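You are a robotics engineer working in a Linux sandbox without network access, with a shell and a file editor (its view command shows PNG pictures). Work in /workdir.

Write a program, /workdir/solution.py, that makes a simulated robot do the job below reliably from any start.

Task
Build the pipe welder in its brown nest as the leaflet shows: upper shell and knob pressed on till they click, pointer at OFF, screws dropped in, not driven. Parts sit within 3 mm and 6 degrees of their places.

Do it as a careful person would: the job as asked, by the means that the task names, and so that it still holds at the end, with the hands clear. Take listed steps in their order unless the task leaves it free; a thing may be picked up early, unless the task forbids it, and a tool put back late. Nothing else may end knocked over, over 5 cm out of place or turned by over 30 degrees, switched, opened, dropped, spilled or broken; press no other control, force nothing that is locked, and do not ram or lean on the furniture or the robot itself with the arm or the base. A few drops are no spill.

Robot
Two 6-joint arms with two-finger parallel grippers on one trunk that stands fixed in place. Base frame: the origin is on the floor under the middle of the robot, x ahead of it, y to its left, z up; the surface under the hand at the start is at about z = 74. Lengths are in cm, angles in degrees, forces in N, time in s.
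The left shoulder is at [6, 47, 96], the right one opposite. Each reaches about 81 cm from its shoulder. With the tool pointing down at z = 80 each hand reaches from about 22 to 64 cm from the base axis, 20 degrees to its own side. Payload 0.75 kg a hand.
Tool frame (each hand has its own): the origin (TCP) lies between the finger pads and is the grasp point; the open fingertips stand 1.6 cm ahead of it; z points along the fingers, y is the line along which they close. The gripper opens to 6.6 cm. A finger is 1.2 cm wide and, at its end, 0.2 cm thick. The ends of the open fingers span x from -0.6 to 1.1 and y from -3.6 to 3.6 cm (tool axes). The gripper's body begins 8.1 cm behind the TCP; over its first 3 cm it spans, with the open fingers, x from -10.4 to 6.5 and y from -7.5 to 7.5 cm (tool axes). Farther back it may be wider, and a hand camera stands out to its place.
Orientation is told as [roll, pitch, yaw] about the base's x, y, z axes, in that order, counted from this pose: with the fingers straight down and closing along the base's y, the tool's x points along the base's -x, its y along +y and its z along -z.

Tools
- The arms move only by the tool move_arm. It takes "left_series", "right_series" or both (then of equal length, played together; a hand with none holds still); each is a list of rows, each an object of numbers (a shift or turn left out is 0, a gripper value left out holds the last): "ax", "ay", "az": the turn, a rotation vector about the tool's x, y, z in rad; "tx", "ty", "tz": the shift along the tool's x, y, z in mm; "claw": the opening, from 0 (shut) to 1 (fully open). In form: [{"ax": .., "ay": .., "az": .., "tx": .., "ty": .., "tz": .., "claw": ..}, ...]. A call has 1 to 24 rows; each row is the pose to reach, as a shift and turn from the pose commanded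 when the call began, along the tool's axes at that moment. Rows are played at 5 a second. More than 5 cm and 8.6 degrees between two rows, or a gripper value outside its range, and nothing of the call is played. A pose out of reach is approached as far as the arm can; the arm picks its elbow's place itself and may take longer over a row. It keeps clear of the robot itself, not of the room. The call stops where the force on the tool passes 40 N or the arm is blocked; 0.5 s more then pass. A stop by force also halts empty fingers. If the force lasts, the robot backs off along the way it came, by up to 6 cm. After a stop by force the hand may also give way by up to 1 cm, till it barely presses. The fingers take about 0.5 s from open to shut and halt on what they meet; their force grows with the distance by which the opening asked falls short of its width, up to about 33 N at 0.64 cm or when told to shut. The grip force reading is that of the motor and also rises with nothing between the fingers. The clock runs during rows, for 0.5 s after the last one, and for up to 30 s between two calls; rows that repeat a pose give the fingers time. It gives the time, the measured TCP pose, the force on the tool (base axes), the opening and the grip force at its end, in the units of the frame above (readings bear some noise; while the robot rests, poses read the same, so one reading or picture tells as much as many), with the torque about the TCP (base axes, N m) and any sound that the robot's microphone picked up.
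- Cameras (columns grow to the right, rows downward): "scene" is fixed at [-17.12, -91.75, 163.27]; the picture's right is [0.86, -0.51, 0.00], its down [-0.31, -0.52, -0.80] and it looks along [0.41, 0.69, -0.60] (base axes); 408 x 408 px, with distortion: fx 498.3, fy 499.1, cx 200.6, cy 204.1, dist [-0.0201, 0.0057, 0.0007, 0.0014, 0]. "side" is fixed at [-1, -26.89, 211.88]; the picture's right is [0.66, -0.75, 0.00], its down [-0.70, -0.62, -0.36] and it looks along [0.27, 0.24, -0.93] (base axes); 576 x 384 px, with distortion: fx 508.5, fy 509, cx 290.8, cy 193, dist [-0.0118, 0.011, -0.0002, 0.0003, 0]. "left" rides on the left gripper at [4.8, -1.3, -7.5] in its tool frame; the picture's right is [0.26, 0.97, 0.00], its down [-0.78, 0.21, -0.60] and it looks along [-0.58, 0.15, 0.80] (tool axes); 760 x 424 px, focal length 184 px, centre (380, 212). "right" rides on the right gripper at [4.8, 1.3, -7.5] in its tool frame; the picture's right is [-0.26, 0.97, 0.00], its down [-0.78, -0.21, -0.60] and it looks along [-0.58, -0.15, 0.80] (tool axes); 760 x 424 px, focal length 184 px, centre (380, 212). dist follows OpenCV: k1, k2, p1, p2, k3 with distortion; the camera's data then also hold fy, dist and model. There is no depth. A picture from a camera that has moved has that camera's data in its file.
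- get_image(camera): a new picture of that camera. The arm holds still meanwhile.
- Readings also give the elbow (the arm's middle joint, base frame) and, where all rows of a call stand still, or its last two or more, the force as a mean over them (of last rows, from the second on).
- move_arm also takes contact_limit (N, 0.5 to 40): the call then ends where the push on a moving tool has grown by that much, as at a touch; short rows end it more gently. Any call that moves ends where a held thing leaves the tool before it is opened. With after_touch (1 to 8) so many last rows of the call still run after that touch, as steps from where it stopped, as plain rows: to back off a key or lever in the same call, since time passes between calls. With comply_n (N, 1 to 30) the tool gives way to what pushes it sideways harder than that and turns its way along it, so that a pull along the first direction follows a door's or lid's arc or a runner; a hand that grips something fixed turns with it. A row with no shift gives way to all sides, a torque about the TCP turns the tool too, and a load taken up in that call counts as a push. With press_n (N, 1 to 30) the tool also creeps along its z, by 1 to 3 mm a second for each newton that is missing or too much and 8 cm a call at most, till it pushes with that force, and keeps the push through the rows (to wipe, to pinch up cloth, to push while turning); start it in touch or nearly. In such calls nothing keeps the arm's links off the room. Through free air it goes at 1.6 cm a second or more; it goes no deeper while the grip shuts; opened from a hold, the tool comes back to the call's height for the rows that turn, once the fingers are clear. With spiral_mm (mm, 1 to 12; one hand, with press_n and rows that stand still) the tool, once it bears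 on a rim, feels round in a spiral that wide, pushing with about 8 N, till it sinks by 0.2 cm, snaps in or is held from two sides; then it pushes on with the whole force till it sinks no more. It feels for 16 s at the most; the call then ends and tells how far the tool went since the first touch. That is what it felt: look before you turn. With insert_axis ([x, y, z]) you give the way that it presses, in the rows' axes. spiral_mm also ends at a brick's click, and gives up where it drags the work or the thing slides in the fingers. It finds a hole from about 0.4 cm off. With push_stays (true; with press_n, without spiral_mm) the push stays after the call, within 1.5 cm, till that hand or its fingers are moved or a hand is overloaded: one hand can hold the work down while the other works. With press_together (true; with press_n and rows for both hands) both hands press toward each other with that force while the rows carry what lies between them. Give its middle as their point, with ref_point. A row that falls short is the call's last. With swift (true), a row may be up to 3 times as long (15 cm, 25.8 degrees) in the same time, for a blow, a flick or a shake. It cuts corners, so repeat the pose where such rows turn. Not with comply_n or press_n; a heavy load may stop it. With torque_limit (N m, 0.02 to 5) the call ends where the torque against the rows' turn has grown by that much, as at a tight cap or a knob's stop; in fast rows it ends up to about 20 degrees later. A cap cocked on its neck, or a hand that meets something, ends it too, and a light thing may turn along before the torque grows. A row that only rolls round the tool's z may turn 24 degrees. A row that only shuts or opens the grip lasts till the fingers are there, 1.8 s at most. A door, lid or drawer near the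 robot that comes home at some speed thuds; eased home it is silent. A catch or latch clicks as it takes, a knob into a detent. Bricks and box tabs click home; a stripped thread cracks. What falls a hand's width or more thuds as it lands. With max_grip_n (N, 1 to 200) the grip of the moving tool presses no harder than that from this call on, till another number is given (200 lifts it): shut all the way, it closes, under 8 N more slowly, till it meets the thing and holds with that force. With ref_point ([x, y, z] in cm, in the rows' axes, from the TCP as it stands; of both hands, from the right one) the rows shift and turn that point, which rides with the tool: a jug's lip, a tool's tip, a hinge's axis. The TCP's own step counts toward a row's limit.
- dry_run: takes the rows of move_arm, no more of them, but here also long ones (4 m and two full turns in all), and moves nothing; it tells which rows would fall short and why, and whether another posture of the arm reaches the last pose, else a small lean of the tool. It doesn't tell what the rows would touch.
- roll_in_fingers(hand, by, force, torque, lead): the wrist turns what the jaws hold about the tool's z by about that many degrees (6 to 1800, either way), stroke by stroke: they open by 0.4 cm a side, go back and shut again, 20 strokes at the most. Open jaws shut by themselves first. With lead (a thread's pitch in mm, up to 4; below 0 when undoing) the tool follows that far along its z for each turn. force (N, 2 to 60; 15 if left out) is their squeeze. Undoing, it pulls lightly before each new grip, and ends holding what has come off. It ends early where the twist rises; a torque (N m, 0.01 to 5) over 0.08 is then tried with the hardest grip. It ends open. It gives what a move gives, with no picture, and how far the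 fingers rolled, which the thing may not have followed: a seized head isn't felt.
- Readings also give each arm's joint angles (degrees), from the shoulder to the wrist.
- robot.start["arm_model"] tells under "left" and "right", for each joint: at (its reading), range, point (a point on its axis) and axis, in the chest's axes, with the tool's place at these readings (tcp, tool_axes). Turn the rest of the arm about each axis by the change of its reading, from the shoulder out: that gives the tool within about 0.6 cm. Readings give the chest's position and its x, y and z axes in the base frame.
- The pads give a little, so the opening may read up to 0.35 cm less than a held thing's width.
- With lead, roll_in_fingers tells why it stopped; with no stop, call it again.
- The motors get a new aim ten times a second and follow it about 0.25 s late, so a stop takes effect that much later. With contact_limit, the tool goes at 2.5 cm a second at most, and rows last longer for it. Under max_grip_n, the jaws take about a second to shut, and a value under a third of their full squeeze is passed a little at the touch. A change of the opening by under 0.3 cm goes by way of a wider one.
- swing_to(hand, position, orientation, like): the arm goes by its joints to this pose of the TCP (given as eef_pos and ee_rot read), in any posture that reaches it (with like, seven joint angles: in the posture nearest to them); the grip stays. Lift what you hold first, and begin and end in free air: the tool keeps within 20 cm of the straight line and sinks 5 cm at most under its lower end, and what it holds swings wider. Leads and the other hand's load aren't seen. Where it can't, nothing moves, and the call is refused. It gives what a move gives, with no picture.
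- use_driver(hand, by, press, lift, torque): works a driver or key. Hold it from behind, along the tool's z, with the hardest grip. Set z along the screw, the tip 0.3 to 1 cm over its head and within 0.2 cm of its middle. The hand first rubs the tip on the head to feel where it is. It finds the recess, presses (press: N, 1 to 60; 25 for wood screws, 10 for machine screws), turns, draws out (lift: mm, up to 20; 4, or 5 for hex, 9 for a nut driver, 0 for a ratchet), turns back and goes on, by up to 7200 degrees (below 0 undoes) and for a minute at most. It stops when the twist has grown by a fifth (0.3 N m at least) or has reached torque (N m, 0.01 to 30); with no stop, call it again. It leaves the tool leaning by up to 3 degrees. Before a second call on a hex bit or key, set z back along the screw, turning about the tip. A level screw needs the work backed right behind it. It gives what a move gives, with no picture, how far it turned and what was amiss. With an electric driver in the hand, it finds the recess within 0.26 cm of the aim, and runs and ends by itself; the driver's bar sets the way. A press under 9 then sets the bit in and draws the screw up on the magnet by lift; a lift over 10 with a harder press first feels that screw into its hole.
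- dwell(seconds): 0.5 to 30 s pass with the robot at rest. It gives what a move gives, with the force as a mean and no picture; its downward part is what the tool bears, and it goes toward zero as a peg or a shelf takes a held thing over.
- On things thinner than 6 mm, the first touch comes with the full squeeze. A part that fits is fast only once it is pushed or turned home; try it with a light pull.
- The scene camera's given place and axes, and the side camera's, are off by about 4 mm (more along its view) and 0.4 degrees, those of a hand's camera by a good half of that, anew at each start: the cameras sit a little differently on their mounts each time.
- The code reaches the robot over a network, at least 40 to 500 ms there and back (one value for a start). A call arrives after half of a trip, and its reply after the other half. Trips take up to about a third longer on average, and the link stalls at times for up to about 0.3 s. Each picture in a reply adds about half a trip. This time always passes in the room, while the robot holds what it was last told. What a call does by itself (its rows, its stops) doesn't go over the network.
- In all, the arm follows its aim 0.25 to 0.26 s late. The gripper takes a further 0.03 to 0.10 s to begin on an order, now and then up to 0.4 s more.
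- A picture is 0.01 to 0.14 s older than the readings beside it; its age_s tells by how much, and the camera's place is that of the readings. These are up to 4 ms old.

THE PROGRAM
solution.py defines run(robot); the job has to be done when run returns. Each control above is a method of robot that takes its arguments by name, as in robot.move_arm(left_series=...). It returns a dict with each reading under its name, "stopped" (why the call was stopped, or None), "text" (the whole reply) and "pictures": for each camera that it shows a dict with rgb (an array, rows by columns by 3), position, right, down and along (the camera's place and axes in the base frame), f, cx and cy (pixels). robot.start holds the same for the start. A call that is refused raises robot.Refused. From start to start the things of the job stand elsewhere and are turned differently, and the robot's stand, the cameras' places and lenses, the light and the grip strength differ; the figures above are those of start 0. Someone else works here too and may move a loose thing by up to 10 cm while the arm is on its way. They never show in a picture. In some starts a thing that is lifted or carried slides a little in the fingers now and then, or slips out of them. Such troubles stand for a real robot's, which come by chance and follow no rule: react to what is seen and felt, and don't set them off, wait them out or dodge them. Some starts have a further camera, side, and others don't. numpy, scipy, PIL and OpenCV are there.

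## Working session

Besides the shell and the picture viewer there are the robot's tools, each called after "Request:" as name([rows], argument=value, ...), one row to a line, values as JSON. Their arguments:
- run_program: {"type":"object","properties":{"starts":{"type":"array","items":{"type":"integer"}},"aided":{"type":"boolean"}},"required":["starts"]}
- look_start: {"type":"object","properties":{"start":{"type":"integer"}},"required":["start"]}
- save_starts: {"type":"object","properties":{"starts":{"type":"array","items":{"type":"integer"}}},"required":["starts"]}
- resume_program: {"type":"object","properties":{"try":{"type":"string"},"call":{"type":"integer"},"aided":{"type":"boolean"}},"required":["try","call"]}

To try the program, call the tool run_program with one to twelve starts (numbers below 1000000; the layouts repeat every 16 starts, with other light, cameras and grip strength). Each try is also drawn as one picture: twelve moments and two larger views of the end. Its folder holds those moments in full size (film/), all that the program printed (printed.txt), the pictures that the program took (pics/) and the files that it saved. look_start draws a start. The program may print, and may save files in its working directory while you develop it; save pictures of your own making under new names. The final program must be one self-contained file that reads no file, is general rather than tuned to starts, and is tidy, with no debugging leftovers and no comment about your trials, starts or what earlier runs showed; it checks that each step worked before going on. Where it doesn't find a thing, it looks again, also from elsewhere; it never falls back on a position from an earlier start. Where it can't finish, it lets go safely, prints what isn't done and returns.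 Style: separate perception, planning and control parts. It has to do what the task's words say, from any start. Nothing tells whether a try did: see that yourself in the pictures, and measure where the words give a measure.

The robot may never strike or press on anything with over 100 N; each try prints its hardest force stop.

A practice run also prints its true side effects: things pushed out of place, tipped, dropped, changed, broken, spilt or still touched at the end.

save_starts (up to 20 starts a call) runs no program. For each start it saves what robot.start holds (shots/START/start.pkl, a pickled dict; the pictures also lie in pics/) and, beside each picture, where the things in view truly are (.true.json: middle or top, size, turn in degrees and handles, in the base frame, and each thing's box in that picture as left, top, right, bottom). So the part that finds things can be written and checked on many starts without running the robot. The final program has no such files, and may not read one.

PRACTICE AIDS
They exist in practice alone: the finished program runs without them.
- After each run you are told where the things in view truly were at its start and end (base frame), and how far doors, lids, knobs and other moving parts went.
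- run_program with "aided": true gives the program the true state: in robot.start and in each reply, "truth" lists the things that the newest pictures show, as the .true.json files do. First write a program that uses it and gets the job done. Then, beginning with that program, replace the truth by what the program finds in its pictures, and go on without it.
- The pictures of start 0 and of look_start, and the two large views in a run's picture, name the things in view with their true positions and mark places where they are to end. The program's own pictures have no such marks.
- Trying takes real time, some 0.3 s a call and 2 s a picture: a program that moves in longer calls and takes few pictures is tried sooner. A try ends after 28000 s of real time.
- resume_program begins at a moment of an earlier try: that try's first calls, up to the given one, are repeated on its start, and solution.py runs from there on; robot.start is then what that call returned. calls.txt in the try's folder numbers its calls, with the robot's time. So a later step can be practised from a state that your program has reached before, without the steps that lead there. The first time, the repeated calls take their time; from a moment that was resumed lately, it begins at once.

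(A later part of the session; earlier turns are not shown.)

```bash
cd /workdir && cat src/g_arm.py && cat dev/lib.py
```

```text
FULL_GAP = 6.6
TIP = np.array([TIP_X, 0.0, TIP_Z])


class Mishap(Exception):
    """A step can't go on as planned."""


class Arm:
    """Moves a hand to true poses, allowing for the sag and the friction of its joints.

    droop: how far a load draws the hand down. trim: how far past a goal it has to aim at the place where it is.
    """

    def __init__(self, robot, side, sounds):
        self.robot, self.side, self.sounds = robot, side, sounds
        self.chain = Chain(robot.start["arm_model"][side], robot.start["chest position"])
        self.calibration = Calibration(self.chain)
        self._take(robot.start)
        self.camera = HandCamera(robot.start["pictures"][side], self.read_pose, self.calibration)
        self.heading = np.zeros(6)
        self.droop, self.trim = 0.0, np.zeros(3)
        self.aim, self.aim_lost = self._command(self.joints, self.heading), True

    def _take(self, reply):
        angles = Rotation.from_euler("xyz", reply[self.side + "_ee_rot"], degrees=True)
        self.read_pose = pose(reply[self.side + "_eef_pos"], angles.as_matrix()) @ DOWN
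        self.joints = self.chain.solve(self.read_pose)
        self.gap = reply[self.side + "_finger_gap"]
        self.force, self.grip = np.array(reply[self.side + "_contact_force"]), reply[self.side + "_grip_force"]
        self.reply = reply
        self.sounds += re.findall("snap|pop", str(reply.get("heard", "")))

    @property
    def tool(self):
        return self.calibration.tool(self.joints)

    def _slack(self, joints):
        """How far each joint sags from its command, and how far friction holds it to either side of that."""
        tool, points, _ = self.chain.frames(joints)
        outward = about_z(np.radians(joints[0]))[:, 0]
        elbow, wrist, hand = (np.array([points[2], points[3], tool[:3, 3]]) - points[0]) @ outward / 50
        sag = np.array([0, 0.38 * elbow + 0.66 * wrist + 0.33 * hand, 1.0 * (wrist - elbow) + 0.2 * (hand - elbow),
                        0, 0.6 * (hand - wrist) - 0.12, 0])
        return sag, np.array([0.17, 0.3, 0.25, 0.15, 0.28, 0.2]) + 0.45 * np.abs(sag)

    def _command(self, joints, heading):
        """The pose to command so that joints moving with a heading (-1 to 1 each) come to these angles."""
        sag, friction = self._slack(joints)
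        return shifted(self.chain.forward(joints - sag + heading * friction), self.droop * UP)

    def _send(self, aims, gap=None, **options):
        """Plays commanded poses."""
        steps, last = [], self.aim
        for aim in aims:
            count = int(max(length(aim[:3, 3] - last[:3, 3]) / 4.8, angle_between(last, aim) / 8.3)) + 1
            steps += [blend(last, aim, (k + 1) / count) for k in range(count)]
            last = aim
        for first in range(0, len(steps), 24):
            rows = []
            for aim in steps[first:first + 24]:
                step = inverse(self.aim) @ aim
                rows.append(dict(zip(("tx", "ty", "tz", "ax", "ay", "az"),
                                     np.r_[10 * step[:3, 3], spin_vector(step)].tolist())))
                if gap is not None:
                    rows[-1]["claw"] = float(np.clip(gap / FULL_GAP, 0, 1))
            self._take(self.robot.move_arm(**{self.side + "_series": rows}, **options))
            self.aim = aim
            self.aim_lost |= "out of reach" in self.reply["text"]
            if self.reply["stopped"]:
                self.heading, self.droop, self.trim = np.zeros(6), 0.0, np.zeros(3)
                self.aim, self.aim_lost = self.read_pose, True
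                raise Mishap(self.reply["stopped"])

    def _follow(self, path, gap=None, **options):
        """Leads the joints through a list of angles."""
        aims, last = [], self.joints
        for joints in path:
            self.heading = np.clip(self.heading + (joints - last) / 0.15, -1, 1)
            aims.append(self._command(joints, self.heading))
            last = joints
        self._send(aims, gap, **options)

    def _line(self, start, end, step):
        """The joints along a straight line of the tool; it slows down toward its end."""
        count = int(max(length(end[:3, 3] - start[:3, 3]) / step, angle_between(start, end) / 6)) + 1
        shares = np.r_[np.arange(1, count), count - 0.35, count] / count
        return [self.calibration.joints(blend(start, end, share)) for share in shares]

    def glide(self, *tools, step=2.0, gap=None, **options):
        """Moves in straight lines through tool poses, by about step cm in a row."""
        path, last = [], self.tool
        for tool in tools:
            path += self._line(last, tool, step)
            last = tool
        self._follow(path, gap, **options)

    def _swing(self, start, end):
        """The joints along the way that turns them all evenly."""
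        samples = [self.chain.forward(start + (end - start) * share) for share in np.linspace(0, 1, 9)]
        count = int(sum(max(length(b[:3, 3] - a[:3, 3]) / 4.0, angle_between(a, b) / 7.5)
                        for a, b in zip(samples, samples[1:]))) + 1
        return [start + (end - start) * share for share in np.r_[0.4, np.arange(1, count), count - 0.35, count] / count]

    def travel(self, tool, gap=None, cruise=0.0):
        """Moves through free air to a tool pose, crossing over with the fingertips no lower than a height."""
        if self.aim_lost:
            self.find_aim()
        self.droop, self.trim = 0.0, np.zeros(3)
        start = self.tool
        rise, over = (shifted(end, max(0.0, cruise - apply(end, TIP)[2]) * UP) for end in (start, tool))
        path = self._line(start, rise, 2.5)[:-2] + [self.calibration.joints(rise)]
        path += self._swing(path[-1], self.calibration.joints(over))
        if over[2, 3] > tool[2, 3] + 0.01:
            path += self._line(over, tool, 2.5)
        self._follow(path, gap)
        droop = tool[2, 3] - self.tool[2, 3]
        if self.aim_lost:
            self.find_aim()
        elif droop > 0.2:
            self.droop = min(droop, 1.0)

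    def find_aim(self):
        """Gives the arm a known command again. The hand has to be in free air."""
        aim = self._command(self.joints, np.zeros(6))
        angles = Rotation.from_matrix((aim @ DOWN)[:3, :3]).as_euler("xyz", degrees=True)
        self.aim_lost = False
        try:
            self._take(self.robot.swing_to(hand=self.side, position=aim[:3, 3].tolist(), orientation=angles.tolist(),
                                           like=self.reply[self.side + "_joint angles"]))
            self.aim = aim
        except self.robot.Refused:
            pass

    def push(self, *shifts, gap=None, **options):
        """Shifts the command as it stands by each of some vectors in turn, one in a row."""
        self._send([shifted(self.aim, shift) for shift in shifts], gap, **options)

    def _swept(self, shift, point):
        """The command that shifts a point of the tool: sideways by the wrist alone, up or down by the arm."""
        wrist = apply(self.aim, [0, 0, -self.chain.hand])
        lever = apply(self.aim, point) - wrist
        return pose(wrist + shift * UP, spin(np.cross(UP, shift) / lever[2])) @ pose(-wrist) @ self.aim

    def sweep(self, *shifts):
        """Takes the fingertips to each of some offsets in turn."""
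        self._send([self._swept(shift, TIP) for shift in shifts])

    def lead(self, point, goal, stride, force, loose=0.0):
        """Takes a point of the tool straight up or down to a goal in short steps, steering it back onto that line.

        It stops where a force resists it, and isn't steered over the last stretch, as long as loose.
        Returns where the point last was without that force.
        """
        free, waits = apply(self.tool, point), 0
        sign = np.sign(goal[2] - free[2])
        for step in range(16):
            miss = goal - apply(self.tool, point)
            if -sign * self.force[2] > force or sign * miss[2] < 0.06:
                break
            free, steered = goal - miss, sign * miss[2] - loose
            aside = miss * [1, 1, 0] * (steered > 0)
            if length(aside) > (0.09 if steered < 0.25 else 0.22) and waits < 4:
                waits += 1
            else:
                aside = aside + sign * (stride * UP - 0.04 * self.axes_at(self.tool)[0] * (steered > 0))
            self._send([self._swept(aside, point)])
        return free

    def rise(self, height, gap=None):
        """Lifts the hand straight up, gently at first."""
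        start = self.tool
        lifts = [lift for lift in (0.15, 0.35, 0.6, 1.0, 1.6, 2.4, 3.5, 5.0, 7.0) if lift < height] + [height]
        self._follow([self.calibration.joints(shifted(start, lift * UP)) for lift in lifts], gap)

    def sink(self, depth, step=0.12):
        """Lowers the command of a hand that last moved down."""
        count = int(abs(depth) / step) + 1
        self.push(*[-UP * depth * (k + 1) / count for k in range(count)])

    def relax(self):
        """Stops pressing on what the hand touches, and creeping on, without lifting it."""
        eased = self._command(self.joints, np.zeros(6))
        share = min(1.0, (0.6 + 0.055 * max(self.force[2], 0)) / max(eased[2, 3] - self.aim[2, 3], 0.1))
        self.heading = self.heading * (1 - share)
        self._send([blend(self.aim, eased, share)])

    def axes_at(self, tool):
        """Outward from the shoulder, sideways and up, as rows."""
        return about_z(np.radians(self.chain.bearing(tool[:3, 3]))).T

    def home_in(self, tool, point=TIP, across=0.08, along=0.12, tries=4, gap=None, clear=0.0):
        """Brings a point of the tool to its place in a pose, always arriving from the same side.

        clear lengthens the straight way down. Returns what is left of the way.
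        """
        outward, sideways, _ = self.axes_at(tool)
        side = sideways * (-1 if self.side == "right" else 1)
        for attempt in range(tries):
            goal = shifted(tool, self.trim)
            run_up = shifted(goal, (0.9 + clear) * UP - 0.35 * outward + 0.35 * side)
            path = self._line(self.tool, run_up, 1.5)[:-1]
            path[-1] = self.calibration.joints(run_up)
            path += [self.calibration.joints(shifted(goal, lift * UP + short * (side - outward)))
                     for lift, short in ((0.8 + clear, 0.1), (0.65 + clear, 0), (0.35 + clear / 3, 0), (0.12, 0), (0, 0))]
            self._follow(path, gap)
            miss = apply(tool, point) - apply(self.tool, point)
            if self.force[2] > 5.5:
                self.trim = self.trim + max(miss[2], 0.15) * UP
            elif length(miss[:2]) < across and abs(miss[2]) < along:
                break
            else:
                self.trim = self.trim + np.clip(miss, -1, 1) / (1 + 0.55 * attempt)
        return miss

    def set_gap(self, gap, **options):
        self._send([self.aim], gap, **options)

    def close(self, gap, gently):
        """Grips. A gentle start lets the part settle between the fingers."""
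        for options in [{"max_grip_n": 7}, {"max_grip_n": 200}] if gently else [{}]:
            self.set_gap(gap, **options)

    def look(self):
        """A view from the hand's camera."""
        reply = self.robot.get_image(camera=self.side)
        self.sounds += re.findall("snap|pop", str(reply.get("heard", "")))
        picture = reply["pictures"][self.side]
        return picture, self.camera.view(picture, self.gap)
"""exec all src modules into one namespace"""
import os
os.environ.setdefault('OPENBLAS_NUM_THREADS','1')
import re,glob,pickle,sys,time,json
for _f in sorted(glob.glob(os.environ.get('SRC','/workdir/src')+'/*.py')): exec(compile(open(_f).read(),_f,'exec'),globals())
np.set_printoptions(precision=3,suppress=True,linewidth=200)
def tile(ims,w):
    ims=list(ims)
    while len(ims)%w: ims.append(ims[0]*0)
    return np.vstack([np.hstack(ims[i:i+w]) for i in range(0,len(ims),w)])
def label(im,t,y=16): return cv2.putText(np.ascontiguousarray(im),str(t),(4,y),0,.5,(255,0,255),1,cv2.LINE_AA)
def save(im,f='a'): cv2.imwrite(f'/workdir/v/{f}.png',np.ascontiguousarray(im[...,::-1]))
def Kmat(v): return np.array([[v.focal[0],0,v.centre[0]],[0,v.focal[1],v.centre[1]],[0,0,1]])
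def ortho(v,frame,x0,x1,y0,y1,z,S,grid=True):
    """plane z of frame; image right = +x, up = +y"""
    o=apply(frame,[x0,y1,z]); H=Kmat(v)@v.camera[:3,:3].T@np.c_[frame[:3,0]/S,-frame[:3,1]/S,o-v.eye]
    im=cv2.warpPerspective(v.rgb,H,(int((x1-x0)*S),int((y1-y0)*S)),flags=cv2.INTER_CUBIC|cv2.WARP_INVERSE_MAP)
    return gridded(im,x0,x1,y0,y1,S) if grid else im
def gridded(im,x0,x1,y0,y1,S):
    im=np.ascontiguousarray(im)
    for x in range(int(np.ceil(x0)),int(x1)+1):
        cv2.putText(im,str(x),(int((x-x0)*S)-5,12),0,.4,(255,0,255),1)
        for y in range(int(np.ceil(y0)),int(y1)+1): cv2.drawMarker(im,(int(round((x-x0)*S)),int(round((y1-y)*S))),(0,0,255),0,5)
    for y in range(int(np.ceil(y0)),int(y1)+1): cv2.putText(im,str(y),(0,int((y1-y)*S)+4),0,.4,(255,0,255),1)
    return im
def crop(v,c,half,n,pts=(),gamma=1.0):
    """virtual camera aimed at c; pts = list of (world points, colour)"""
    a=np.asarray(c)-v.eye; D=length(a); a=a/D; r=unit(-v.camera[:3,0]+a*(a@v.camera[:3,0])); d=np.cross(a,r); f=n/2*D/half
    K=np.array([[f,0,n/2],[0,f,n/2],[0,0,1]]); B=np.c_[r,d,a]
    im=cv2.warpPerspective(v.rgb,Kmat(v)@v.camera[:3,:3].T@B@np.linalg.inv(K),(n,n),flags=cv2.INTER_CUBIC|cv2.WARP_INVERSE_MAP)
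    if gamma!=1: im=(255*(im/255.)**gamma).astype(np.uint8)
    for P,col in pts:
        if not len(P): continue
        u=(np.asarray(P)-v.eye)@B@K.T; u=u[:,:2]/u[:,2:]
        for x,y in u:
            if 0<=x<n and 0<=y<n: cv2.circle(im,(int(x*16),int(y*16)),12,col,-1,cv2.LINE_AA,4)
    return im
def edgepts(v,solid,place,others=None,spacing=1.5): return apply(place,Outline(v,solid,place,others,spacing).points)
def overlay(v,items,s=2):
    im=cv2.resize(v.rgb,None,fx=s,fy=s,interpolation=cv2.INTER_CUBIC)
    for P,col in items:
        if len(P):
            for x,y in (v.project(P)+.5)*s-.5:
                if abs(x)<5000 and abs(y)<5000: cv2.circle(im,(int(x*16),int(y*16)),10,col,-1,cv2.LINE_AA,4)
    return im[::-1,::-1].copy()
def truth(s):
    T={}
    for f in glob.glob(f'/workdir/shots/{s%16}/pics/*.true.json'):
        for t in json.load(open(f))['things']: T[t['name']]=t
    return T
def goff(s): return np.array(truth(s)['mica shield']['centre'])-[58.4,-33,76]
def startof(s): return pickle.load(open(f'/workdir/shots/{s}/start.pkl','rb'))
def rot_rpy(rpy): return Rotation.from_euler('xyz',rpy,degrees=True).as_matrix()@np.diag([-1.,1,-1])
def tool_of(r,h): return pose(r[h+'_eef_pos'],rot_rpy(r[h+'_ee_rot']))
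def data012(s): return pickle.load(open(f'/workdir/runs/012_start{s}/data.pkl','rb'))
def zoom(im,x0,x1,y0,y1,S,gamma=1.,step=10):
    """raw pixel crop with tick labels"""
    c=cv2.resize(im[y0:y1,x0:x1],None,fx=S,fy=S,interpolation=cv2.INTER_CUBIC)
    c=np.ascontiguousarray((255*(c/255.)**gamma).astype(np.uint8))
    for x in range(-(-x0//step)*step,x1,step):
        cv2.putText(c,str(x),(int((x-x0+.5)*S)-10,10),0,.35,(255,0,255),1)
        for y in range(-(-y0//step)*step,y1,step): cv2.circle(c,(int((x-x0+.5)*S),int((y-y0+.5)*S)),1,(255,0,255),-1)
    for y in range(-(-y0//step)*step,y1,step): cv2.putText(c,str(y),(0,int((y-y0+.5)*S)+4),0,.35,(255,0,255),1)
    return c
def mask_fingers(v,cam,gap,grow=3):
    t=View({'rgb':v.rgb,'f':v.focal[0],'cx':380,'cy':212,'right':[1,0,0],'down':[0,1,0],'along':[0,0,1],'position':[0,0,0]},cam)
    m=np.zeros(v.rgb.shape[:2],np.uint8)
    for q in t.project(fingers(gap).faces): cv2.fillConvexPoly(m,np.rint(q*8).astype(np.int32),1,8,3)
    m[362:]=1; v.hidden=cv2.dilate(m,np.ones((2*grow+1,2*grow+1),np.uint8))
def handeye(shots,h):
    """shots = [(pic,reading)] -> nominal, corrected camera-in-tool"""
    from fitter import Group,bundle
    cam=[inverse(tool_of(r,h))@View(p).camera for p,r in shots]
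    c=pose(np.median([k[:3,3] for k in cam],0),nearest_rotation(sum(k[:3,:3] for k in cam))); items=[]
    for p,r in shots:
        gap=round(r[h+'_finger_gap'],2)
        if gap<.5: continue
        v=View(p,shifted(c,-c[:3,3])); v.hidden[335:]=1; items.append((v,gap))
    g=Group(pose(),belief([.2,.2,.45],.15,c),items)
    bundle(lambda P,a:fingers(a).at(*-c[:3,3]),{},[],[g],(25,18,12,8,4,2),6.,rim=True,verbose=False)
    return c,inverse(g.place@pose(-c[:3,3]))@shifted(c,-c[:3,3])
def station_pose(s): return flat_pose(*(goff(s)+[44.2,2,74]),-90)
def views(s,name=None):
    T,res=pickle.load(open(f'/tmp/views{s}.pkl','rb')); return [v for n,h,v in res if name is None or n.startswith(name)]
def showfit(v,fit,s=1):
    p=apply(fit.place,fit.outline.points); return label(overlay(v,[(p[fit.weights<.4],(255,0,0)),(p[fit.weights>=.4],(0,0,255))],s),'%.2f %d'%(fit.support,fit.count))
def best_views(V,c,n,maxd=30,elev=(0,90)):
    L=[]
    for v in V:
        d=np.asarray(c)-v.eye; e=np.degrees(np.arcsin(-unit(d)[2]))
        if v.local(c)[2]>2 and v.usable(v.project(c)+np.array([[0,0],[12,0],[-12,0],[0,12],[0,-12]])).all() and length(d)<maxd and elev[0]<=e<=elev[1]: L.append((length(d)*unit(v.local(c))[2],v))
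    L.sort(key=lambda x:x[0]); return [v for _,v in L[:n]]
def scan_truth(s):
    T=pickle.load(open(f'/tmp/views{s}.pkl','rb'))[0]; return T if isinstance(T,dict) else {t['name']:t for t in T}
def part_pose(s,name):
    t=truth(s)[name]; return flat_pose(t['centre'][0],t['centre'][1],t['foot_top_z'][0],t['yaw'])
def median_ortho(V,F,x0,x1,y0,y1,z,S,minel=40):
    acc=0;W=0
    xs,ys=np.meshgrid(x0+np.arange(int((x1-x0)*S))/S,y1-np.arange(int((y1-y0)*S))/S); P=apply(F,np.stack([xs,ys,0*xs+z],-1))
    for v in V:
        px=v.project(P); d=P-v.eye; D=np.linalg.norm(d,axis=-1); el=-d[...,2]/D
        w=(v.usable(px)&(v.local(P)[...,2]>1))*(el**2/D*10)**8
        im=cv2.remap(v.rgb,px.astype(np.float32),None,cv2.INTER_CUBIC).astype(float); acc=acc+im*w[...,None]; W=W+w
    return gridded((acc/np.maximum(W,1e-30)[...,None]).clip(0,255).astype(np.uint8),x0,x1,y0,y1,S)
def true_place(t,name):
    """pose from a truth entry (tilt direction unknown -> flat)"""
    k=KINDS[name]; p=flat_pose(*t['centre'],t['yaw'])
    return p@pose([0,0,-t['size'][2]/2])
def true_scene(s):
    sc=Scene(station_pose(s)); T=truth(s)
    for n in KINDS:
        if n in T and KINDS[n].home is None: sc.places[n]=true_place(T[n],n)
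    if 'leaflet' in T: t=T['leaflet']; sc.leaflet=flat_pose(*t['centre'][:2],74,t['yaw'])@pose([0,-9.65,0])
    return sc
class FakeRobot:
    def __init__(s,k): s.start=startof(k)
LOG={'f':None,'n':0,'robot':None,'pics':True}
def _fmt(a):
    if isinstance(a,np.ndarray):
        if a.shape==(6,): return '[%s|%s]'%(' '.join('%.1f'%(10*x) for x in a[:3]),' '.join('%.1f'%np.degrees(x) for x in a[3:]))
        return '['+' '.join('%.2f'%x for x in a.ravel())+']'
    return '%.2f'%a if isinstance(a,float) else str(a)
def state(L): return "(%.1f %.1f %.1f F%.0f)" % (*(10 * about_z(np.pi / 2) @ (-L.miss() - L.kind.entry * UP)), L.arm.force[2])
class _P(pickle.Pickler):
    def persistent_id(s,o): return 'robot' if isinstance(o,(Spy,Replay)) else None
class _U(pickle.Unpickler):
    def persistent_load(s,p): return s.robot
def load_snapshot(f,robot):
    Arm.droop=0.0; Grasp.opening=0.9
    u=_U(open(f,'rb')); u.robot=robot; return u.load()
def note(*a,view=None,fit=None,screw=None,snapshot=None,found=None):
    LOG["found"]=found or LOG.get("found")
    if LOG['f'] is None: LOG['f']=open('log.txt','w')
    tag=''; im=None
    if snapshot is not None and LOG.get('record'):
        os.makedirs('snaps',exist_ok=True); _P(open('snaps/%04d.pkl'%LOG.get('calls',0),'wb')).dump(snapshot)
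    if fit is not None and fit.count and LOG['pics']: im=fitpics(fit)[-1]
    if screw is not None and LOG['pics']:
        S=screw; im=crop(S.views[-1],apply(S.place,[0,0,1.1]),2.0,360,[([apply(S.place,S.HEAD)+S.head@S.axes,S.place[:3,3]+S.end@S.axes],(255,0,0))],.8)
    if im is not None:
        LOG['n']+=1; tag='#%d'%LOG['n']; os.makedirs('fits',exist_ok=True); cv2.imwrite('fits/%03d.jpg'%LOG['n'],label(im,tag+' '+' '.join(map(_fmt,a[:3])))[...,::-1])
    print('%d c%d'%(LOG.get('clock',0),LOG.get('calls',0)),*map(_fmt,a),tag,file=LOG['f'],flush=True)
class Spy:
    """robot wrapper that keeps the clock and the truth, and records the replies"""
    def __init__(s,r): s.r=r; s.start=r.start; s.Refused=r.Refused; s.truth={}; s.all=[]; s.rec=open('replies.pkl','wb'); pickle.dump(('start',{},dict(r.start)),s.rec); LOG['record']=True
    def __getattr__(s,k):
        f=getattr(s.r,k)
        def g(*a,**kw):
            try: o=f(*a,**kw)
            except s.Refused as e:
                note('REFUSED',k,str(e)[:200]); pickle.dump((k,kw,None),s.rec); raise
            pickle.dump((k,kw,dict(o)),s.rec); s.rec.flush(); digest(s,o)
            return o
        return g
def digest(s,o):
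    LOG['calls']=LOG.get('calls',0)+1; LOG['clock']=o.get('clock',LOG.get('clock',0))
    if o.get('truth'):
        t=o['truth']; s.all=t['things'] if isinstance(t,dict) else t; s.truth={x['name']:x for x in s.all}
    if o.get('stopped'): note('STOPPED',o['stopped'][:110])
    if o.get('heard'): note('SOUND',o['heard'])
def replies(run):
    f=open('/workdir/runs/%s/replies.pkl'%run,'rb')
    while True:
        try: yield pickle.load(f)
        except (EOFError,pickle.UnpicklingError): return
class Replay:
    """plays a run's recorded replies from a call on"""
    class Refused(Exception): pass
    def __init__(s,run,call=0):
        s.it=replies(run); s.start=next(s.it)[2]; s.truth={}; s.all=[]; n=0
        while n<call: n+=next(s.it)[2] is not None
        LOG['calls']=call
    def __getattr__(s,k):
        if k.startswith('_'): raise AttributeError(k)
        def g(*a,**kw):
            kk,_,o=next(s.it)
            if kk!=k: raise SystemExit('replay diverged at %d: %s for %s'%(LOG['calls'],k,kk))
            if o is None: raise s.Refused()
            digest(s,o); return o
        return g
def restore(run,call):
    R=Replay(run,call); w,name=load_snapshot('/workdir/runs/%s/snaps/%04d.pkl'%(run,call),R); return R,w,name
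def said(arm): return ' / '.join(l for l in arm.reply['text'].split('\n') if not l.startswith(('left_','right_','clock','chest','left joints','right joints')))
def dev_robot(robot):
    s=int(re.findall(r'start(\d+)',os.getcwd())[-1]); R=LOG['robot']=Spy(robot); dev_fill(R,s); return s,R
def dev_truth(R,sc,n,s):
    M=sc.station@inverse(station_pose(s)); seat=inverse(M)@sc.seat(n)
    t=R.truth.get(n) or (min((x for x in R.all if x['name']=='shell screw'),key=lambda x:length(x['centre']-apply(seat,KINDS[n].middle)),default=None) if n[:5]=='screw' else None)
    if t: note('TRUTH',n,apply(inverse(seat),t['centre'])-KINDS[n].middle,'yaw',round(wrap(t['yaw']-yaw_of(seat),360/KINDS[n].turns)),'tilt',t['tilt'])
def dev_fill(R,s):
    """a resumed run's start lacks pictures and arm model"""
    R.start=st=dict(R.start); st['pictures']=dict(st.get('pictures') or {})
    for h in ('left','right'):
        if h not in st['pictures']: st['pictures'][h]=R.get_image(camera=h)['pictures'][h]
    for k in ('arm_model','chest position'):
        if k not in st: st[k]=startof(s%16)[k]

def fitpics(fit,n=360,dots=True):
    o=[];k=0
    for v,ol in fit.outlines:
        if len(ol)<6: continue
        p=apply(fit.place,ol.points); w=fit.weights[k:k+len(ol)]; k+=len(ol); c=(p.min(0)+p.max(0))/2
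        o.append(crop(v,c,max(2.2,length(p.max(0)-p.min(0))*.6),n,[(p[w<.4],(255,0,0)),(p[w>=.4],(0,255,255))] if dots else [],.8))
    return o
def loadviews(f):
    o=[]
    for d in pickle.load(open(f,'rb')): v=View.__new__(View); v.__dict__=d; o.append(v)
    return o
def survey_of(s):
    """views, estimated station, map from true base frame to the program's"""
    st=pickle.load(open('/tmp/st%d.pkl'%s,'rb')); return loadviews('/tmp/sv%d.pkl'%s),st,st@inverse(station_pose(s))
```

```bash
cd /workdir && for s in 44 45 46 47 48 49 50 51 52 53 54 55; do echo "== $s"; awk '/ATTEMPT upper shell 0/{p=1} /STEP upper shell/{if(p){print; exit}} p' runs/029_start$s/log.txt | grep -E "TRY|down|wiggle| in |SOUND|press|TRUTH|STEP|MISHAP|ATTEMPT" | cut -c1-130 | awk '/press/{n++; last=$0; next} {if(n){print "   ... " n " press; last: " last; n=0} print}' | head -14; done
```

```text
== 44
907 c546 ATTEMPT upper shell 0 
951 c571 TRY upper shell IN (-1.0 -0.3 -3.0 F7) 
951 c572 in (-0.8 -0.2 -3.5 F7) 0.67 
953 c573 down (-1.5 0.3 -5.1 F10) 
   ... 24 press; last: 1005 c617 press [-0.05 0.11 0.08] [-2.10 -4.30 13.40] [] 
1007 c618 ATTEMPT upper shell 1 
1043 c642 TRY upper shell IN (-0.6 -1.4 2.9 F9) (-0.1 -0.6 -3.0 F4) 
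1043 c643 in (-0.1 -0.6 -2.7 F4) 1.50 
1045 c645 down (0.4 -0.5 -6.0 F8) 
   ... 19 press; last: 1093 c684 press [-0.02 0.19 0.07] [1.10 -0.30 15.80] [] 
1095 c685 ATTEMPT upper shell 2 
1127 c706 TRY upper shell IN (0.0 -0.7 -3.6 F4) 
1127 c707 in (0.1 -0.6 -3.8 F4) 0.58 
1130 c710 down (-0.3 0.2 -5.8 F9) 
== 45
963 c492 ATTEMPT upper shell 0 
1008 c513 TRY upper shell IN (-0.2 -1.1 -2.2 F5) (-0.3 -0.9 -6.6 F-1) 
1008 c514 in (-0.3 -0.8 -6.6 F-1) 0.33 
1008 c514 down (-0.3 -0.8 -6.6 F-1) 
   ... 3 press; last: 1031 c526 press [-0.15 0.12 0.05] [-4.90 6.20 3.70] [] 
1032 c527 SOUND snap 
   ... 1 press; last: 1032 c527 press [-0.10 0.09 0.01] [1.50 -0.90 8.20] ['snap'] 
1034 c528 TRUTH upper shell [0.05 -0.02 0.01] yaw -1 tilt 0 
1034 c528 STEP upper shell True cpu 98.88 
== 46
843 c530 ATTEMPT upper shell 0 
885 c554 TRY upper shell IN (0.3 -0.2 -3.9 F5) 
885 c555 in (0.4 -0.1 -4.3 F5) 0.42 
887 c557 down (-0.1 0.3 -6.7 F8) 
   ... 21 press; last: 935 c598 press [-0.02 0.07 0.03] [2.00 2.00 13.50] [] 
936 c599 ATTEMPT upper shell 1 
964 c619 TRY upper shell IN (0.0 0.0 -3.4 F5) 
964 c620 in (0.1 0.1 -3.0 F5) 0.78 
966 c622 down (-0.2 0.1 -6.6 F9) 
   ... 10 press; last: 994 c645 press [0.14 0.14 0.29] [0.00 -2.50 11.60] [] 
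995 c646 SOUND snap 
   ... 1 press; last: 995 c646 press [0.12 0.09 -0.04] [-0.90 -1.80 10.30] ['snap'] 
996 c647 TRUTH upper shell [0.04 -0.03 0.02] yaw 0 tilt 0 
996 c647 STEP upper shell True cpu 86.67 
== 47
943 c578 ATTEMPT upper shell 0 
999 c608 TRY upper shell IN (-2.2 1.0 2.2 F6) (-0.6 0.1 -3.0 F5) 
999 c609 in (-0.5 0.2 -3.0 F5) 0.30 
1003 c612 down (-0.7 0.3 -6.0 F8) 
   ... 11 press; last: 1034 c637 press [0.02 0.01 0.07] [0.80 -0.10 3.90] [] 
1035 c638 SOUND snap 
   ... 1 press; last: 1035 c638 press [0.02 0.00 -0.03] [-3.80 -4.30 7.00] ['snap'] 
1037 c639 TRUTH upper shell [-0.05 -0.05 -0.01] yaw 0 tilt 0 
1037 c639 STEP upper shell True cpu 79.75 
== 48
925 c533 ATTEMPT upper shell 0 
972 c556 TRY upper shell IN (2.2 1.9 1.4 F5) (0.9 -0.4 -0.5 F6) (-0.1 0.4 -2.8 F4) 
972 c557 in (0.2 0.4 -3.2 F4) 0.08 
976 c560 down (-0.3 0.9 -5.9 F7) 
   ... 3 press; last: 993 c572 press [0.13 0.07 0.16] [0.20 -0.40 3.40] [] 
994 c573 SOUND snap 
   ... 1 press; last: 994 c573 press [0.13 0.05 0.06] [0.70 -0.40 4.40] ['snap'] 
996 c574 TRUTH upper shell [0.08 -0.03 0.01] yaw 0 tilt 0 
996 c574 STEP upper shell True cpu 94.30 
== 49
972 c588 ATTEMPT upper shell 0 
1021 c614 TRY upper shell IN (2.5 -0.6 1.7 F5) (-0.3 -0.2 -1.9 F6) (0.4 -0.8 -5.4 F3) 
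1021 c615 in (0.2 -1.0 -3.8 F3) 2.61 
1026 c618 wiggle (-0.9 0.6 -4.5 F8) 
1028 c619 SOUND snap 
1028 c619 wiggle (0.5 0.4 -7.2 F4) 
1028 c619 down (0.5 0.4 -7.2 F4) 
1032 c624 STEP upper shell True cpu 101.65 
== 50
782 c459 ATTEMPT upper shell 0 
828 c484 TRY upper shell IN (0.3 -0.2 2.2 F5) (0.8 -1.3 -2.4 F6) (-0.1 0.2 -3.6 F5) 
828 c485 in (0.2 0.1 -4.0 F5) 0.50 
830 c487 down (-0.3 0.5 -5.1 F10) 
   ... 23 press; last: 887 c532 press [0.06 -0.05 0.12] [-3.60 -4.10 14.40] [] 
889 c533 ATTEMPT upper shell 1 
926 c555 TRY upper shell IN (0.0 0.0 -3.0 F5) 
926 c556 in (0.2 -0.3 -2.9 F5) 0.57 
928 c558 down (0.0 0.2 -6.8 F12) 
   ... 9 press; last: 957 c580 press [-0.08 0.10 0.09] [0.00 0.50 2.80] [] 
958 c581 SOUND snap 
   ... 1 press; last: 958 c581 press [-0.04 0.09 -0.03] [-0.60 -2.50 7.90] ['snap'] 
960 c582 TRUTH upper shell [0.08 -0.03 0.01] yaw 0 tilt 0 
960 c582 STEP upper shell True cpu 83.65 
== 51
932 c530 ATTEMPT upper shell 0 
979 c555 TRY upper shell no (-0.5 0.9 -2.4 F7) (-1.7 1.2 -2.7 F6) 
991 c563 TRY upper shell IN (0.5 0.2 3.7 F6) (0.5 -1.3 -6.2 F1) 
991 c564 in (0.5 -1.2 -6.1 F1) 0.35 
992 c565 down (0.4 -1.2 -6.2 F1) 
993 c566 SOUND snap 
997 c570 TRUTH upper shell [-0.03 -0.01 0.01] yaw 0 tilt 0 
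997 c570 STEP upper shell True cpu 95.87 
== 52
1352 c830 ATTEMPT upper shell 0 
1390 c851 TRY upper shell IN (-0.1 -0.2 0.9 F5) (0.4 -1.4 -4.2 F1) 
1390 c852 in (0.7 -1.3 -5.0 F1) 2.13 
1393 c855 down (0.6 -1.1 -5.4 F7) 
   ... 24 press; last: 1453 c903 press [0.35 0.17 0.16] [0.40 -1.40 14.00] [] 
1455 c904 ATTEMPT upper shell 1 
1502 c930 TRY upper shell no (-5.2 4.1 8.0 F6) (-1.6 -1.6 3.7 F8) (-1.1 -0.7 4.2 F5) 
1514 c940 TRY upper shell IN (-0.6 0.5 -2.4 F5) (-0.1 -0.4 -3.7 F3) 
1514 c941 in (-0.0 -0.3 -3.3 F3) 1.06 
1517 c943 down (-1.1 0.4 -6.0 F8) 
   ... 7 press; last: 1536 c959 press [0.14 0.17 0.14] [-1.50 -2.40 16.40] [] 
1538 c960 SOUND snap 
1538 c960 TRUTH upper shell [-0.01 0.01 0.01] yaw 0 tilt 0 
1538 c960 STEP upper shell True cpu 107.84 
== 53
880 c512 ATTEMPT upper shell 0 
923 c537 TRY upper shell IN (-1.1 0.3 3.5 F5) (-0.5 -0.1 -3.1 F4) 
923 c538 in (-0.4 -0.0 -3.0 F4) 0.39 
926 c540 down (-0.5 0.7 -5.6 F9) 
   ... 15 press; last: 969 c573 press [-0.08 0.15 0.08] [-4.60 -4.50 9.70] [] 
970 c574 SOUND snap 
   ... 1 press; last: 970 c574 press [0.02 0.17 -0.02] [-3.30 -4.80 10.60] ['snap'] 
972 c575 TRUTH upper shell [-0.01 -0.02 0.01] yaw -1 tilt 0 
972 c575 STEP upper shell True cpu 83.37 
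== 54
787 c504 ATTEMPT upper shell 0 
833 c529 TRY upper shell IN (0.7 1.1 -1.4 F5) (0.3 -1.4 -5.9 F0) 
833 c530 in (0.4 -1.3 -6.0 F0) 0.17 
834 c531 down (0.4 -1.4 -6.3 F2) 
   ... 2 press; last: 848 c542 press [-0.06 -0.09 0.06] [-1.50 -1.90 4.20] [] 
848 c543 SOUND snap 
   ... 1 press; last: 848 c543 press [-0.05 -0.08 -0.02] [-3.90 -3.80 8.30] ['snap'] 
850 c544 TRUTH upper shell [0.08 -0.03 0.01] yaw 0 tilt 0 
850 c544 STEP upper shell True cpu 76.84 
== 55
809 c456 ATTEMPT upper shell 0 
852 c479 TRY upper shell IN (0.9 -0.9 -3.6 F4) 
852 c480 in (1.1 -0.9 -4.1 F4) 1.50 
855 c482 down (0.6 -0.3 -5.6 F9) 
   ... 26 press; last: 931 c532 press [0.13 -0.06 0.09] [2.20 -2.30 4.30] [] 
932 c533 SOUND snap 
   ... 1 press; last: 932 c533 press [0.15 -0.08 0.07] [2.00 -1.20 7.30] ['snap'] 
934 c534 TRUTH upper shell [-0.04 -0.01 0.01] yaw 0 tilt 0 
934 c534 STEP upper shell True cpu 77.93 
```

```bash
cd /workdir && for s in 44 45 46 47 48 49 50 51 52 53 54 55; do echo "== $s"; awk '/ATTEMPT heater unit 0/{p=1} /STEP heater unit/{if(p){print; exit}} p' runs/029_start$s/log.txt | grep -E "TRY|down|wiggle|TRUTH|MISHAP|TAMP" | cut -c1-150 | head -14; done
```

```text
== 44
892 c533 TRY heater unit IN (0.4 -1.1 -8.2 F4) (0.3 -0.4 -10.5 F-0) 
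898 c539 wiggle (1.5 0.6 -10.9 F8) 
900 c540 wiggle (1.2 0.6 -11.0 F8) 
902 c541 wiggle (-0.2 -0.6 -11.6 F8) 
902 c541 down (-0.2 -0.6 -11.6 F8) 
907 c546 TRUTH heater unit [-0.04 -0.02 0.07] yaw -1 tilt 0 
== 45
955 c484 TRY heater unit IN (-0.7 -1.2 -10.1 F-0) 
958 c487 down (-0.3 -0.7 -12.5 F1) 
963 c492 TRUTH heater unit [0.03 -0.02 0.08] yaw 0 tilt 0 
== 46
760 c469 TRY heater unit no (1.0 0.2 -6.9 F6) (1.3 -0.1 -6.8 F7) 
782 c487 TRY heater unit no (1.6 0.7 -7.0 F6) (0.7 0.1 -7.6 F6) 
783 c489 MISHAP the heater unit has turned in the fingers 
837 c522 TRY heater unit IN (-0.6 -0.7 -10.6 F-1) 
839 c525 down (0.4 -0.0 -11.1 F6) 
843 c530 TRUTH heater unit [0.02 -0.01 0.07] yaw 0 tilt 0 
== 47
848 c513 TRY heater unit no (1.3 0.2 3.6 F3) (0.4 0.8 -1.8 F4) (0.7 1.1 -1.7 F4) 
870 c530 TRY heater unit no (0.7 1.0 -6.7 F5) (2.1 1.5 -6.8 F4) 
872 c532 MISHAP the heater unit has turned in the fingers 
876 c534 MISHAP stopped in row 7 (left hand): the force on the tool passed its limit at 40 N (the readings are from after the stop); the commanded pos
931 c568 TRY heater unit IN (-0.9 -0.7 -10.7 F2) 
934 c571 wiggle (1.7 0.5 -10.2 F5) 
936 c572 wiggle (1.1 0.8 -10.6 F10) 
938 c573 wiggle (-0.4 -0.3 -11.0 F6) 
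938 c573 down (-0.4 -0.3 -11.0 F6) 
943 c578 TRUTH heater unit [-0.12 -0.13 0.06] yaw 0 tilt 0 
== 48
895 c506 TRY heater unit no (-0.1 0.6 -7.3 F6) (0.8 1.7 -7.1 F8) 
915 c523 TRY heater unit IN (0.8 1.2 -7.4 F7) (-1.0 -0.5 -12.3 F1) 
920 c528 down (0.6 0.7 -11.5 F6) 
925 c533 TRUTH heater unit [0.04 0.09 0.08] yaw 0 tilt 0 
== 49
914 c547 TRY heater unit no (0.4 0.9 -3.2 F3) (1.2 -1.3 -6.4 F3) (1.6 0.6 -6.8 F3) 
915 c549 MISHAP the heater unit has turned in the fingers 
963 c578 TRY heater unit IN (-0.3 -0.3 -9.8 F-2) 
968 c583 down (0.8 1.1 -11.3 F7) 
972 c588 TRUTH heater unit [0.13 0.08 0.08] yaw 0 tilt 0 
== 50
774 c450 TRY heater unit IN (0.9 0.4 -7.5 F4) (-0.0 -1.3 -12.0 F-0) 
778 c454 down (0.5 -0.6 -11.4 F6) 
782 c459 TRUTH heater unit [0.06 -0.08 0.08] yaw 1 tilt 0 
== 51
919 c519 TRY heater unit IN (1.0 -1.3 -5.6 F3) (0.4 -1.0 -9.7 F3) 
922 c522 wiggle (1.3 -0.4 -10.2 F8) 
924 c523 wiggle (1.1 -0.6 -10.4 F6) 
927 c525 wiggle (0.9 -0.5 -10.7 F6) 
927 c525 down (0.9 -0.5 -10.7 F6) 
932 c530 TRUTH heater unit [0.03 -0.00 0.08] yaw 0 tilt 0 
== 52
1089 c669 TRY heater unit no (-1.4 2.5 -8.5 F4) (-0.9 1.7 -7.9 F6) 
1110 c685 TRY heater unit no (0.1 -1.7 -8.3 F5) (0.6 0.0 -8.7 F7) 
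1137 c704 TRY heater unit no (-0.2 -0.4 -1.3 F8) (0.6 -1.0 -6.8 F4) (0.9 -1.7 -6.8 F3) 
1139 c706 MISHAP the heater unit has turned in the fingers 
1244 c764 TRY heater unit no (0.9 0.4 -2.6 F3) (0.1 0.3 -2.5 F4) 
1264 c778 TRY heater unit no (0.6 -1.3 -6.7 F3) (1.5 0.3 -6.8 F6) 
1265 c780 MISHAP the heater unit has turned in the fingers 
1339 c819 TRY heater unit IN (-1.0 0.3 -5.3 F3) (-0.9 -1.0 -12.1 F2) 
1343 c823 wiggle (1.3 1.0 -10.4 F7) 
1345 c824 wiggle (0.9 0.3 -10.7 F5) 
1347 c825 wiggle (0.5 -0.1 -10.7 F8) 
1347 c825 down (0.5 -0.1 -10.7 F8) 
1352 c830 TRUTH heater unit [-0.17 -0.11 0.07] yaw 0 tilt 0 
== 53
865 c500 TRY heater unit IN (0.5 1.6 -1.5 F3) (0.0 0.6 -10.0 F0) 
871 c505 wiggle (2.0 1.2 -9.9 F10) 
873 c506 wiggle (0.4 0.2 -10.5 F8) 
875 c507 wiggle (0.7 0.3 -10.4 F7) 
875 c507 down (0.7 0.3 -10.4 F7) 
880 c512 TRUTH heater unit [-0.07 -0.11 0.03] yaw 0 tilt 0 
== 54
774 c492 TRY heater unit IN (-0.8 -0.5 -10.6 F-0) 
778 c496 wiggle (1.6 0.9 -10.8 F8) 
780 c497 wiggle (0.0 0.5 -10.8 F7) 
783 c499 wiggle (-0.1 0.6 -10.8 F7) 
783 c499 down (-0.1 0.6 -10.8 F7) 
787 c504 TRUTH heater unit [-0.17 -0.02 0.08] yaw 0 tilt 0 
== 55
803 c449 TRY heater unit IN (-0.1 -0.7 -10.4 F-2) 
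804 c451 down (-0.4 -0.8 -12.2 F3) 
809 c456 TRUTH heater unit [-0.06 -0.11 0.08] yaw 0 tilt 0 
```

```bash
cd /workdir && awk '/ATTEMPT heater unit 0/{p=1} /STEP heater unit/{if(p){print; exit}} p' runs/029_start47/log.txt | cut -c1-200 | head -40; cat /tmp/tr2.py; cat /tmp/rows.py
```

```text
795 c485 ATTEMPT heater unit 0 
802 c488 look left 0.54 399 [0.0 0.0 0.1|-0.0 -0.0 0.0] 
806 c490 look left 0.52 435 [0.3 -0.0 0.0|-0.0 -0.0 0.0] 
806 c490 close heater unit sc 32.9 q 0.59 sup 0.44 [-0.2 -0.7 1.4|-2.4 0.7 0.5] lean 9 #101
806 c490 PLAN heater unit left 5.38 0 0 True 6.15 
810 c492 look left 0.57 672 [0.3 -0.0 -0.0|-0.0 -0.0 0.0] 
810 c492 measure heater unit 0.44 526 [-0.1 0.6 -0.2|2.1 -0.2 -0.3] #102
818 c496 near heater unit 6.60 [-0.06 0.06 0.01] 1.20 
821 c498 grip heater unit 5.47 23.70 4.50 
823 c500 look left 0.58 544 [0.3 0.1 0.1|0.0 -0.0 0.0] 
823 c500 held heater unit 0.42 728 [-0.4 0.0 0.8|0.0 -0.4 -0.0]  #103
828 c502 look left 0.69 483 [0.1 -0.0 0.0|0.0 -0.0 0.0] 
828 c502 measure lower shell 0.46 363 [0.3 -0.3 0.3|0.0 0.0 -0.7] #104
828 c502 held heater unit 0.42 726 [-0.1 -0.2 -0.1|0.1 -0.1 0.2]  #105
848 c513 TRY heater unit no (1.3 0.2 3.6 F3) (0.4 0.8 -1.8 F4) (0.7 1.1 -1.7 F4) 
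849 c515 look left 0.71 499 [0.0 0.0 -0.0|0.0 -0.0 0.0] 
849 c515 measure lower shell 0.45 394 [0.0 0.1 -0.0|-0.0 0.0 -0.0] #106
849 c515 held heater unit 0.39 802 [3.1 0.1 2.7|-0.1 7.3 -0.2] other 0.19 #107
870 c530 TRY heater unit no (0.7 1.0 -6.7 F5) (2.1 1.5 -6.8 F4) 
872 c532 look left 0.68 379 [0.5 -0.0 0.1|0.0 -0.0 0.0] 
872 c532 measure lower shell 0.48 324 [-0.2 0.0 -0.0|0.0 -0.0 0.1] #108
872 c532 held heater unit 0.37 783 [1.9 0.1 1.5|-0.2 4.4 -0.3]  #109
872 c532 MISHAP the heater unit has turned in the fingers 
872 c532 ATTEMPT heater unit 1 
873 c533 REFUSED swing_to it found no way there; nothing moved 
876 c534 STOPPED stopped in row 7 (left hand): the force on the tool passed its limit at 40 N (the readings are from after the  
876 c534 MISHAP stopped in row 7 (left hand): the force on the tool passed its limit at 40 N (the readings are from after the stop); the commanded pose is now the measured one 
876 c534 ATTEMPT heater unit 2 
889 c542 open 6.58 6.60 0.10 -0.80 
894 c545 look left 0.56 628 [-0.1 -0.1 -0.1|-0.0 0.0 -0.0] 
898 c547 look left 0.61 737 [0.1 -0.1 0.1|-0.0 -0.0 0.0] 
898 c547 standing heater unit sc 0.1 q -0.38 sup 0.11 [0.3 -3.2 1.8|-7.6 -4.6 -2.8] False #110
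898 c547 close heater unit sc 33.2 q 0.58 sup 0.47 [-0.9 1.5 -0.5|0.1 0.4 -0.3] lean 0 #111
898 c547 PLAN heater unit left 5.38 0 0 True 11.52 
902 c549 look left 0.68 755 [0.1 0.0 -0.1|0.0 -0.0 0.0] 
902 c549 measure heater unit 0.38 602 [-0.1 -0.0 0.2|0.3 0.2 0.2] #112
906 c551 near heater unit 6.60 [-0.01 0.06 -0.09] 2.00 
909 c553 grip heater unit 5.47 23.70 5.00 
911 c555 look left 0.66 576 [0.0 -0.0 0.0|0.0 -0.0 0.0] 
911 c555 held heater unit 0.43 737 [-0.3 -0.0 -0.4|-0.0 0.2 -0.1]  #113
import sys; sys.path.insert(0,'/workdir/dev')
from lib import *
run,a,b=sys.argv[1].replace('_','_start'),int(sys.argv[2]),int(sys.argv[3]); n=-1
for k,kw,o in replies(run):
    if o is None: continue
    n+=1
    if a<=n<=b:
        h=[x[:-7] for x in kw if x.endswith('_series')]; h=h[0] if h else kw.get('camera') or kw.get('hand')
        t=o.get('truth'); t=t['things'] if isinstance(t,dict) else t or []
        if h+'_eef_pos' not in o: print(n,k); continue
        T=tool_of(o,h); tip=apply(T,TIP); S=sorted([x for x in t if x["name"]==sys.argv[4]],key=lambda x:length(x['centre']-tip))[:1]
        print(n,k[:4],'%.1f'%o['clock'],tip.round(2),'gap',o[h+'_finger_gap'],'grip',o[h+'_grip_force'],'F',o[h+'_contact_force'],[(x['centre'],x['tilt']) for x in S],(o.get('stopped') or '')[:30])
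    if n>b: break
import sys; sys.path.insert(0,'/workdir/dev')
from lib import *
run,a,b=sys.argv[1].replace('_','_start'),int(sys.argv[2]),int(sys.argv[3]); n=-1; prev=None
for k,kw,o in replies(run):
    if o is None: continue
    n+=1
    h=[x[:-7] for x in kw if x.endswith('_series')]
    if a<=n<=b and h:
        h=h[0]; r=kw[h+'_series'][-1]; T=tool_of(o,h)
        sh=T[:3,:3]@np.array([r['tx'],r['ty'],r['tz']])/10; ro=np.degrees(T[:3,:3]@np.array([r['ax'],r['ay'],r['az']]))
        print(n,len(kw[h+'_series']),'cmd',sh.round(2),ro.round(2),'tip',apply(T,TIP).round(2),'J',np.round(o[h+'_joint angles'],1).tolist(),'F',o[h+'_contact_force'],o[h+'_moment'])
    if n>b: break
```

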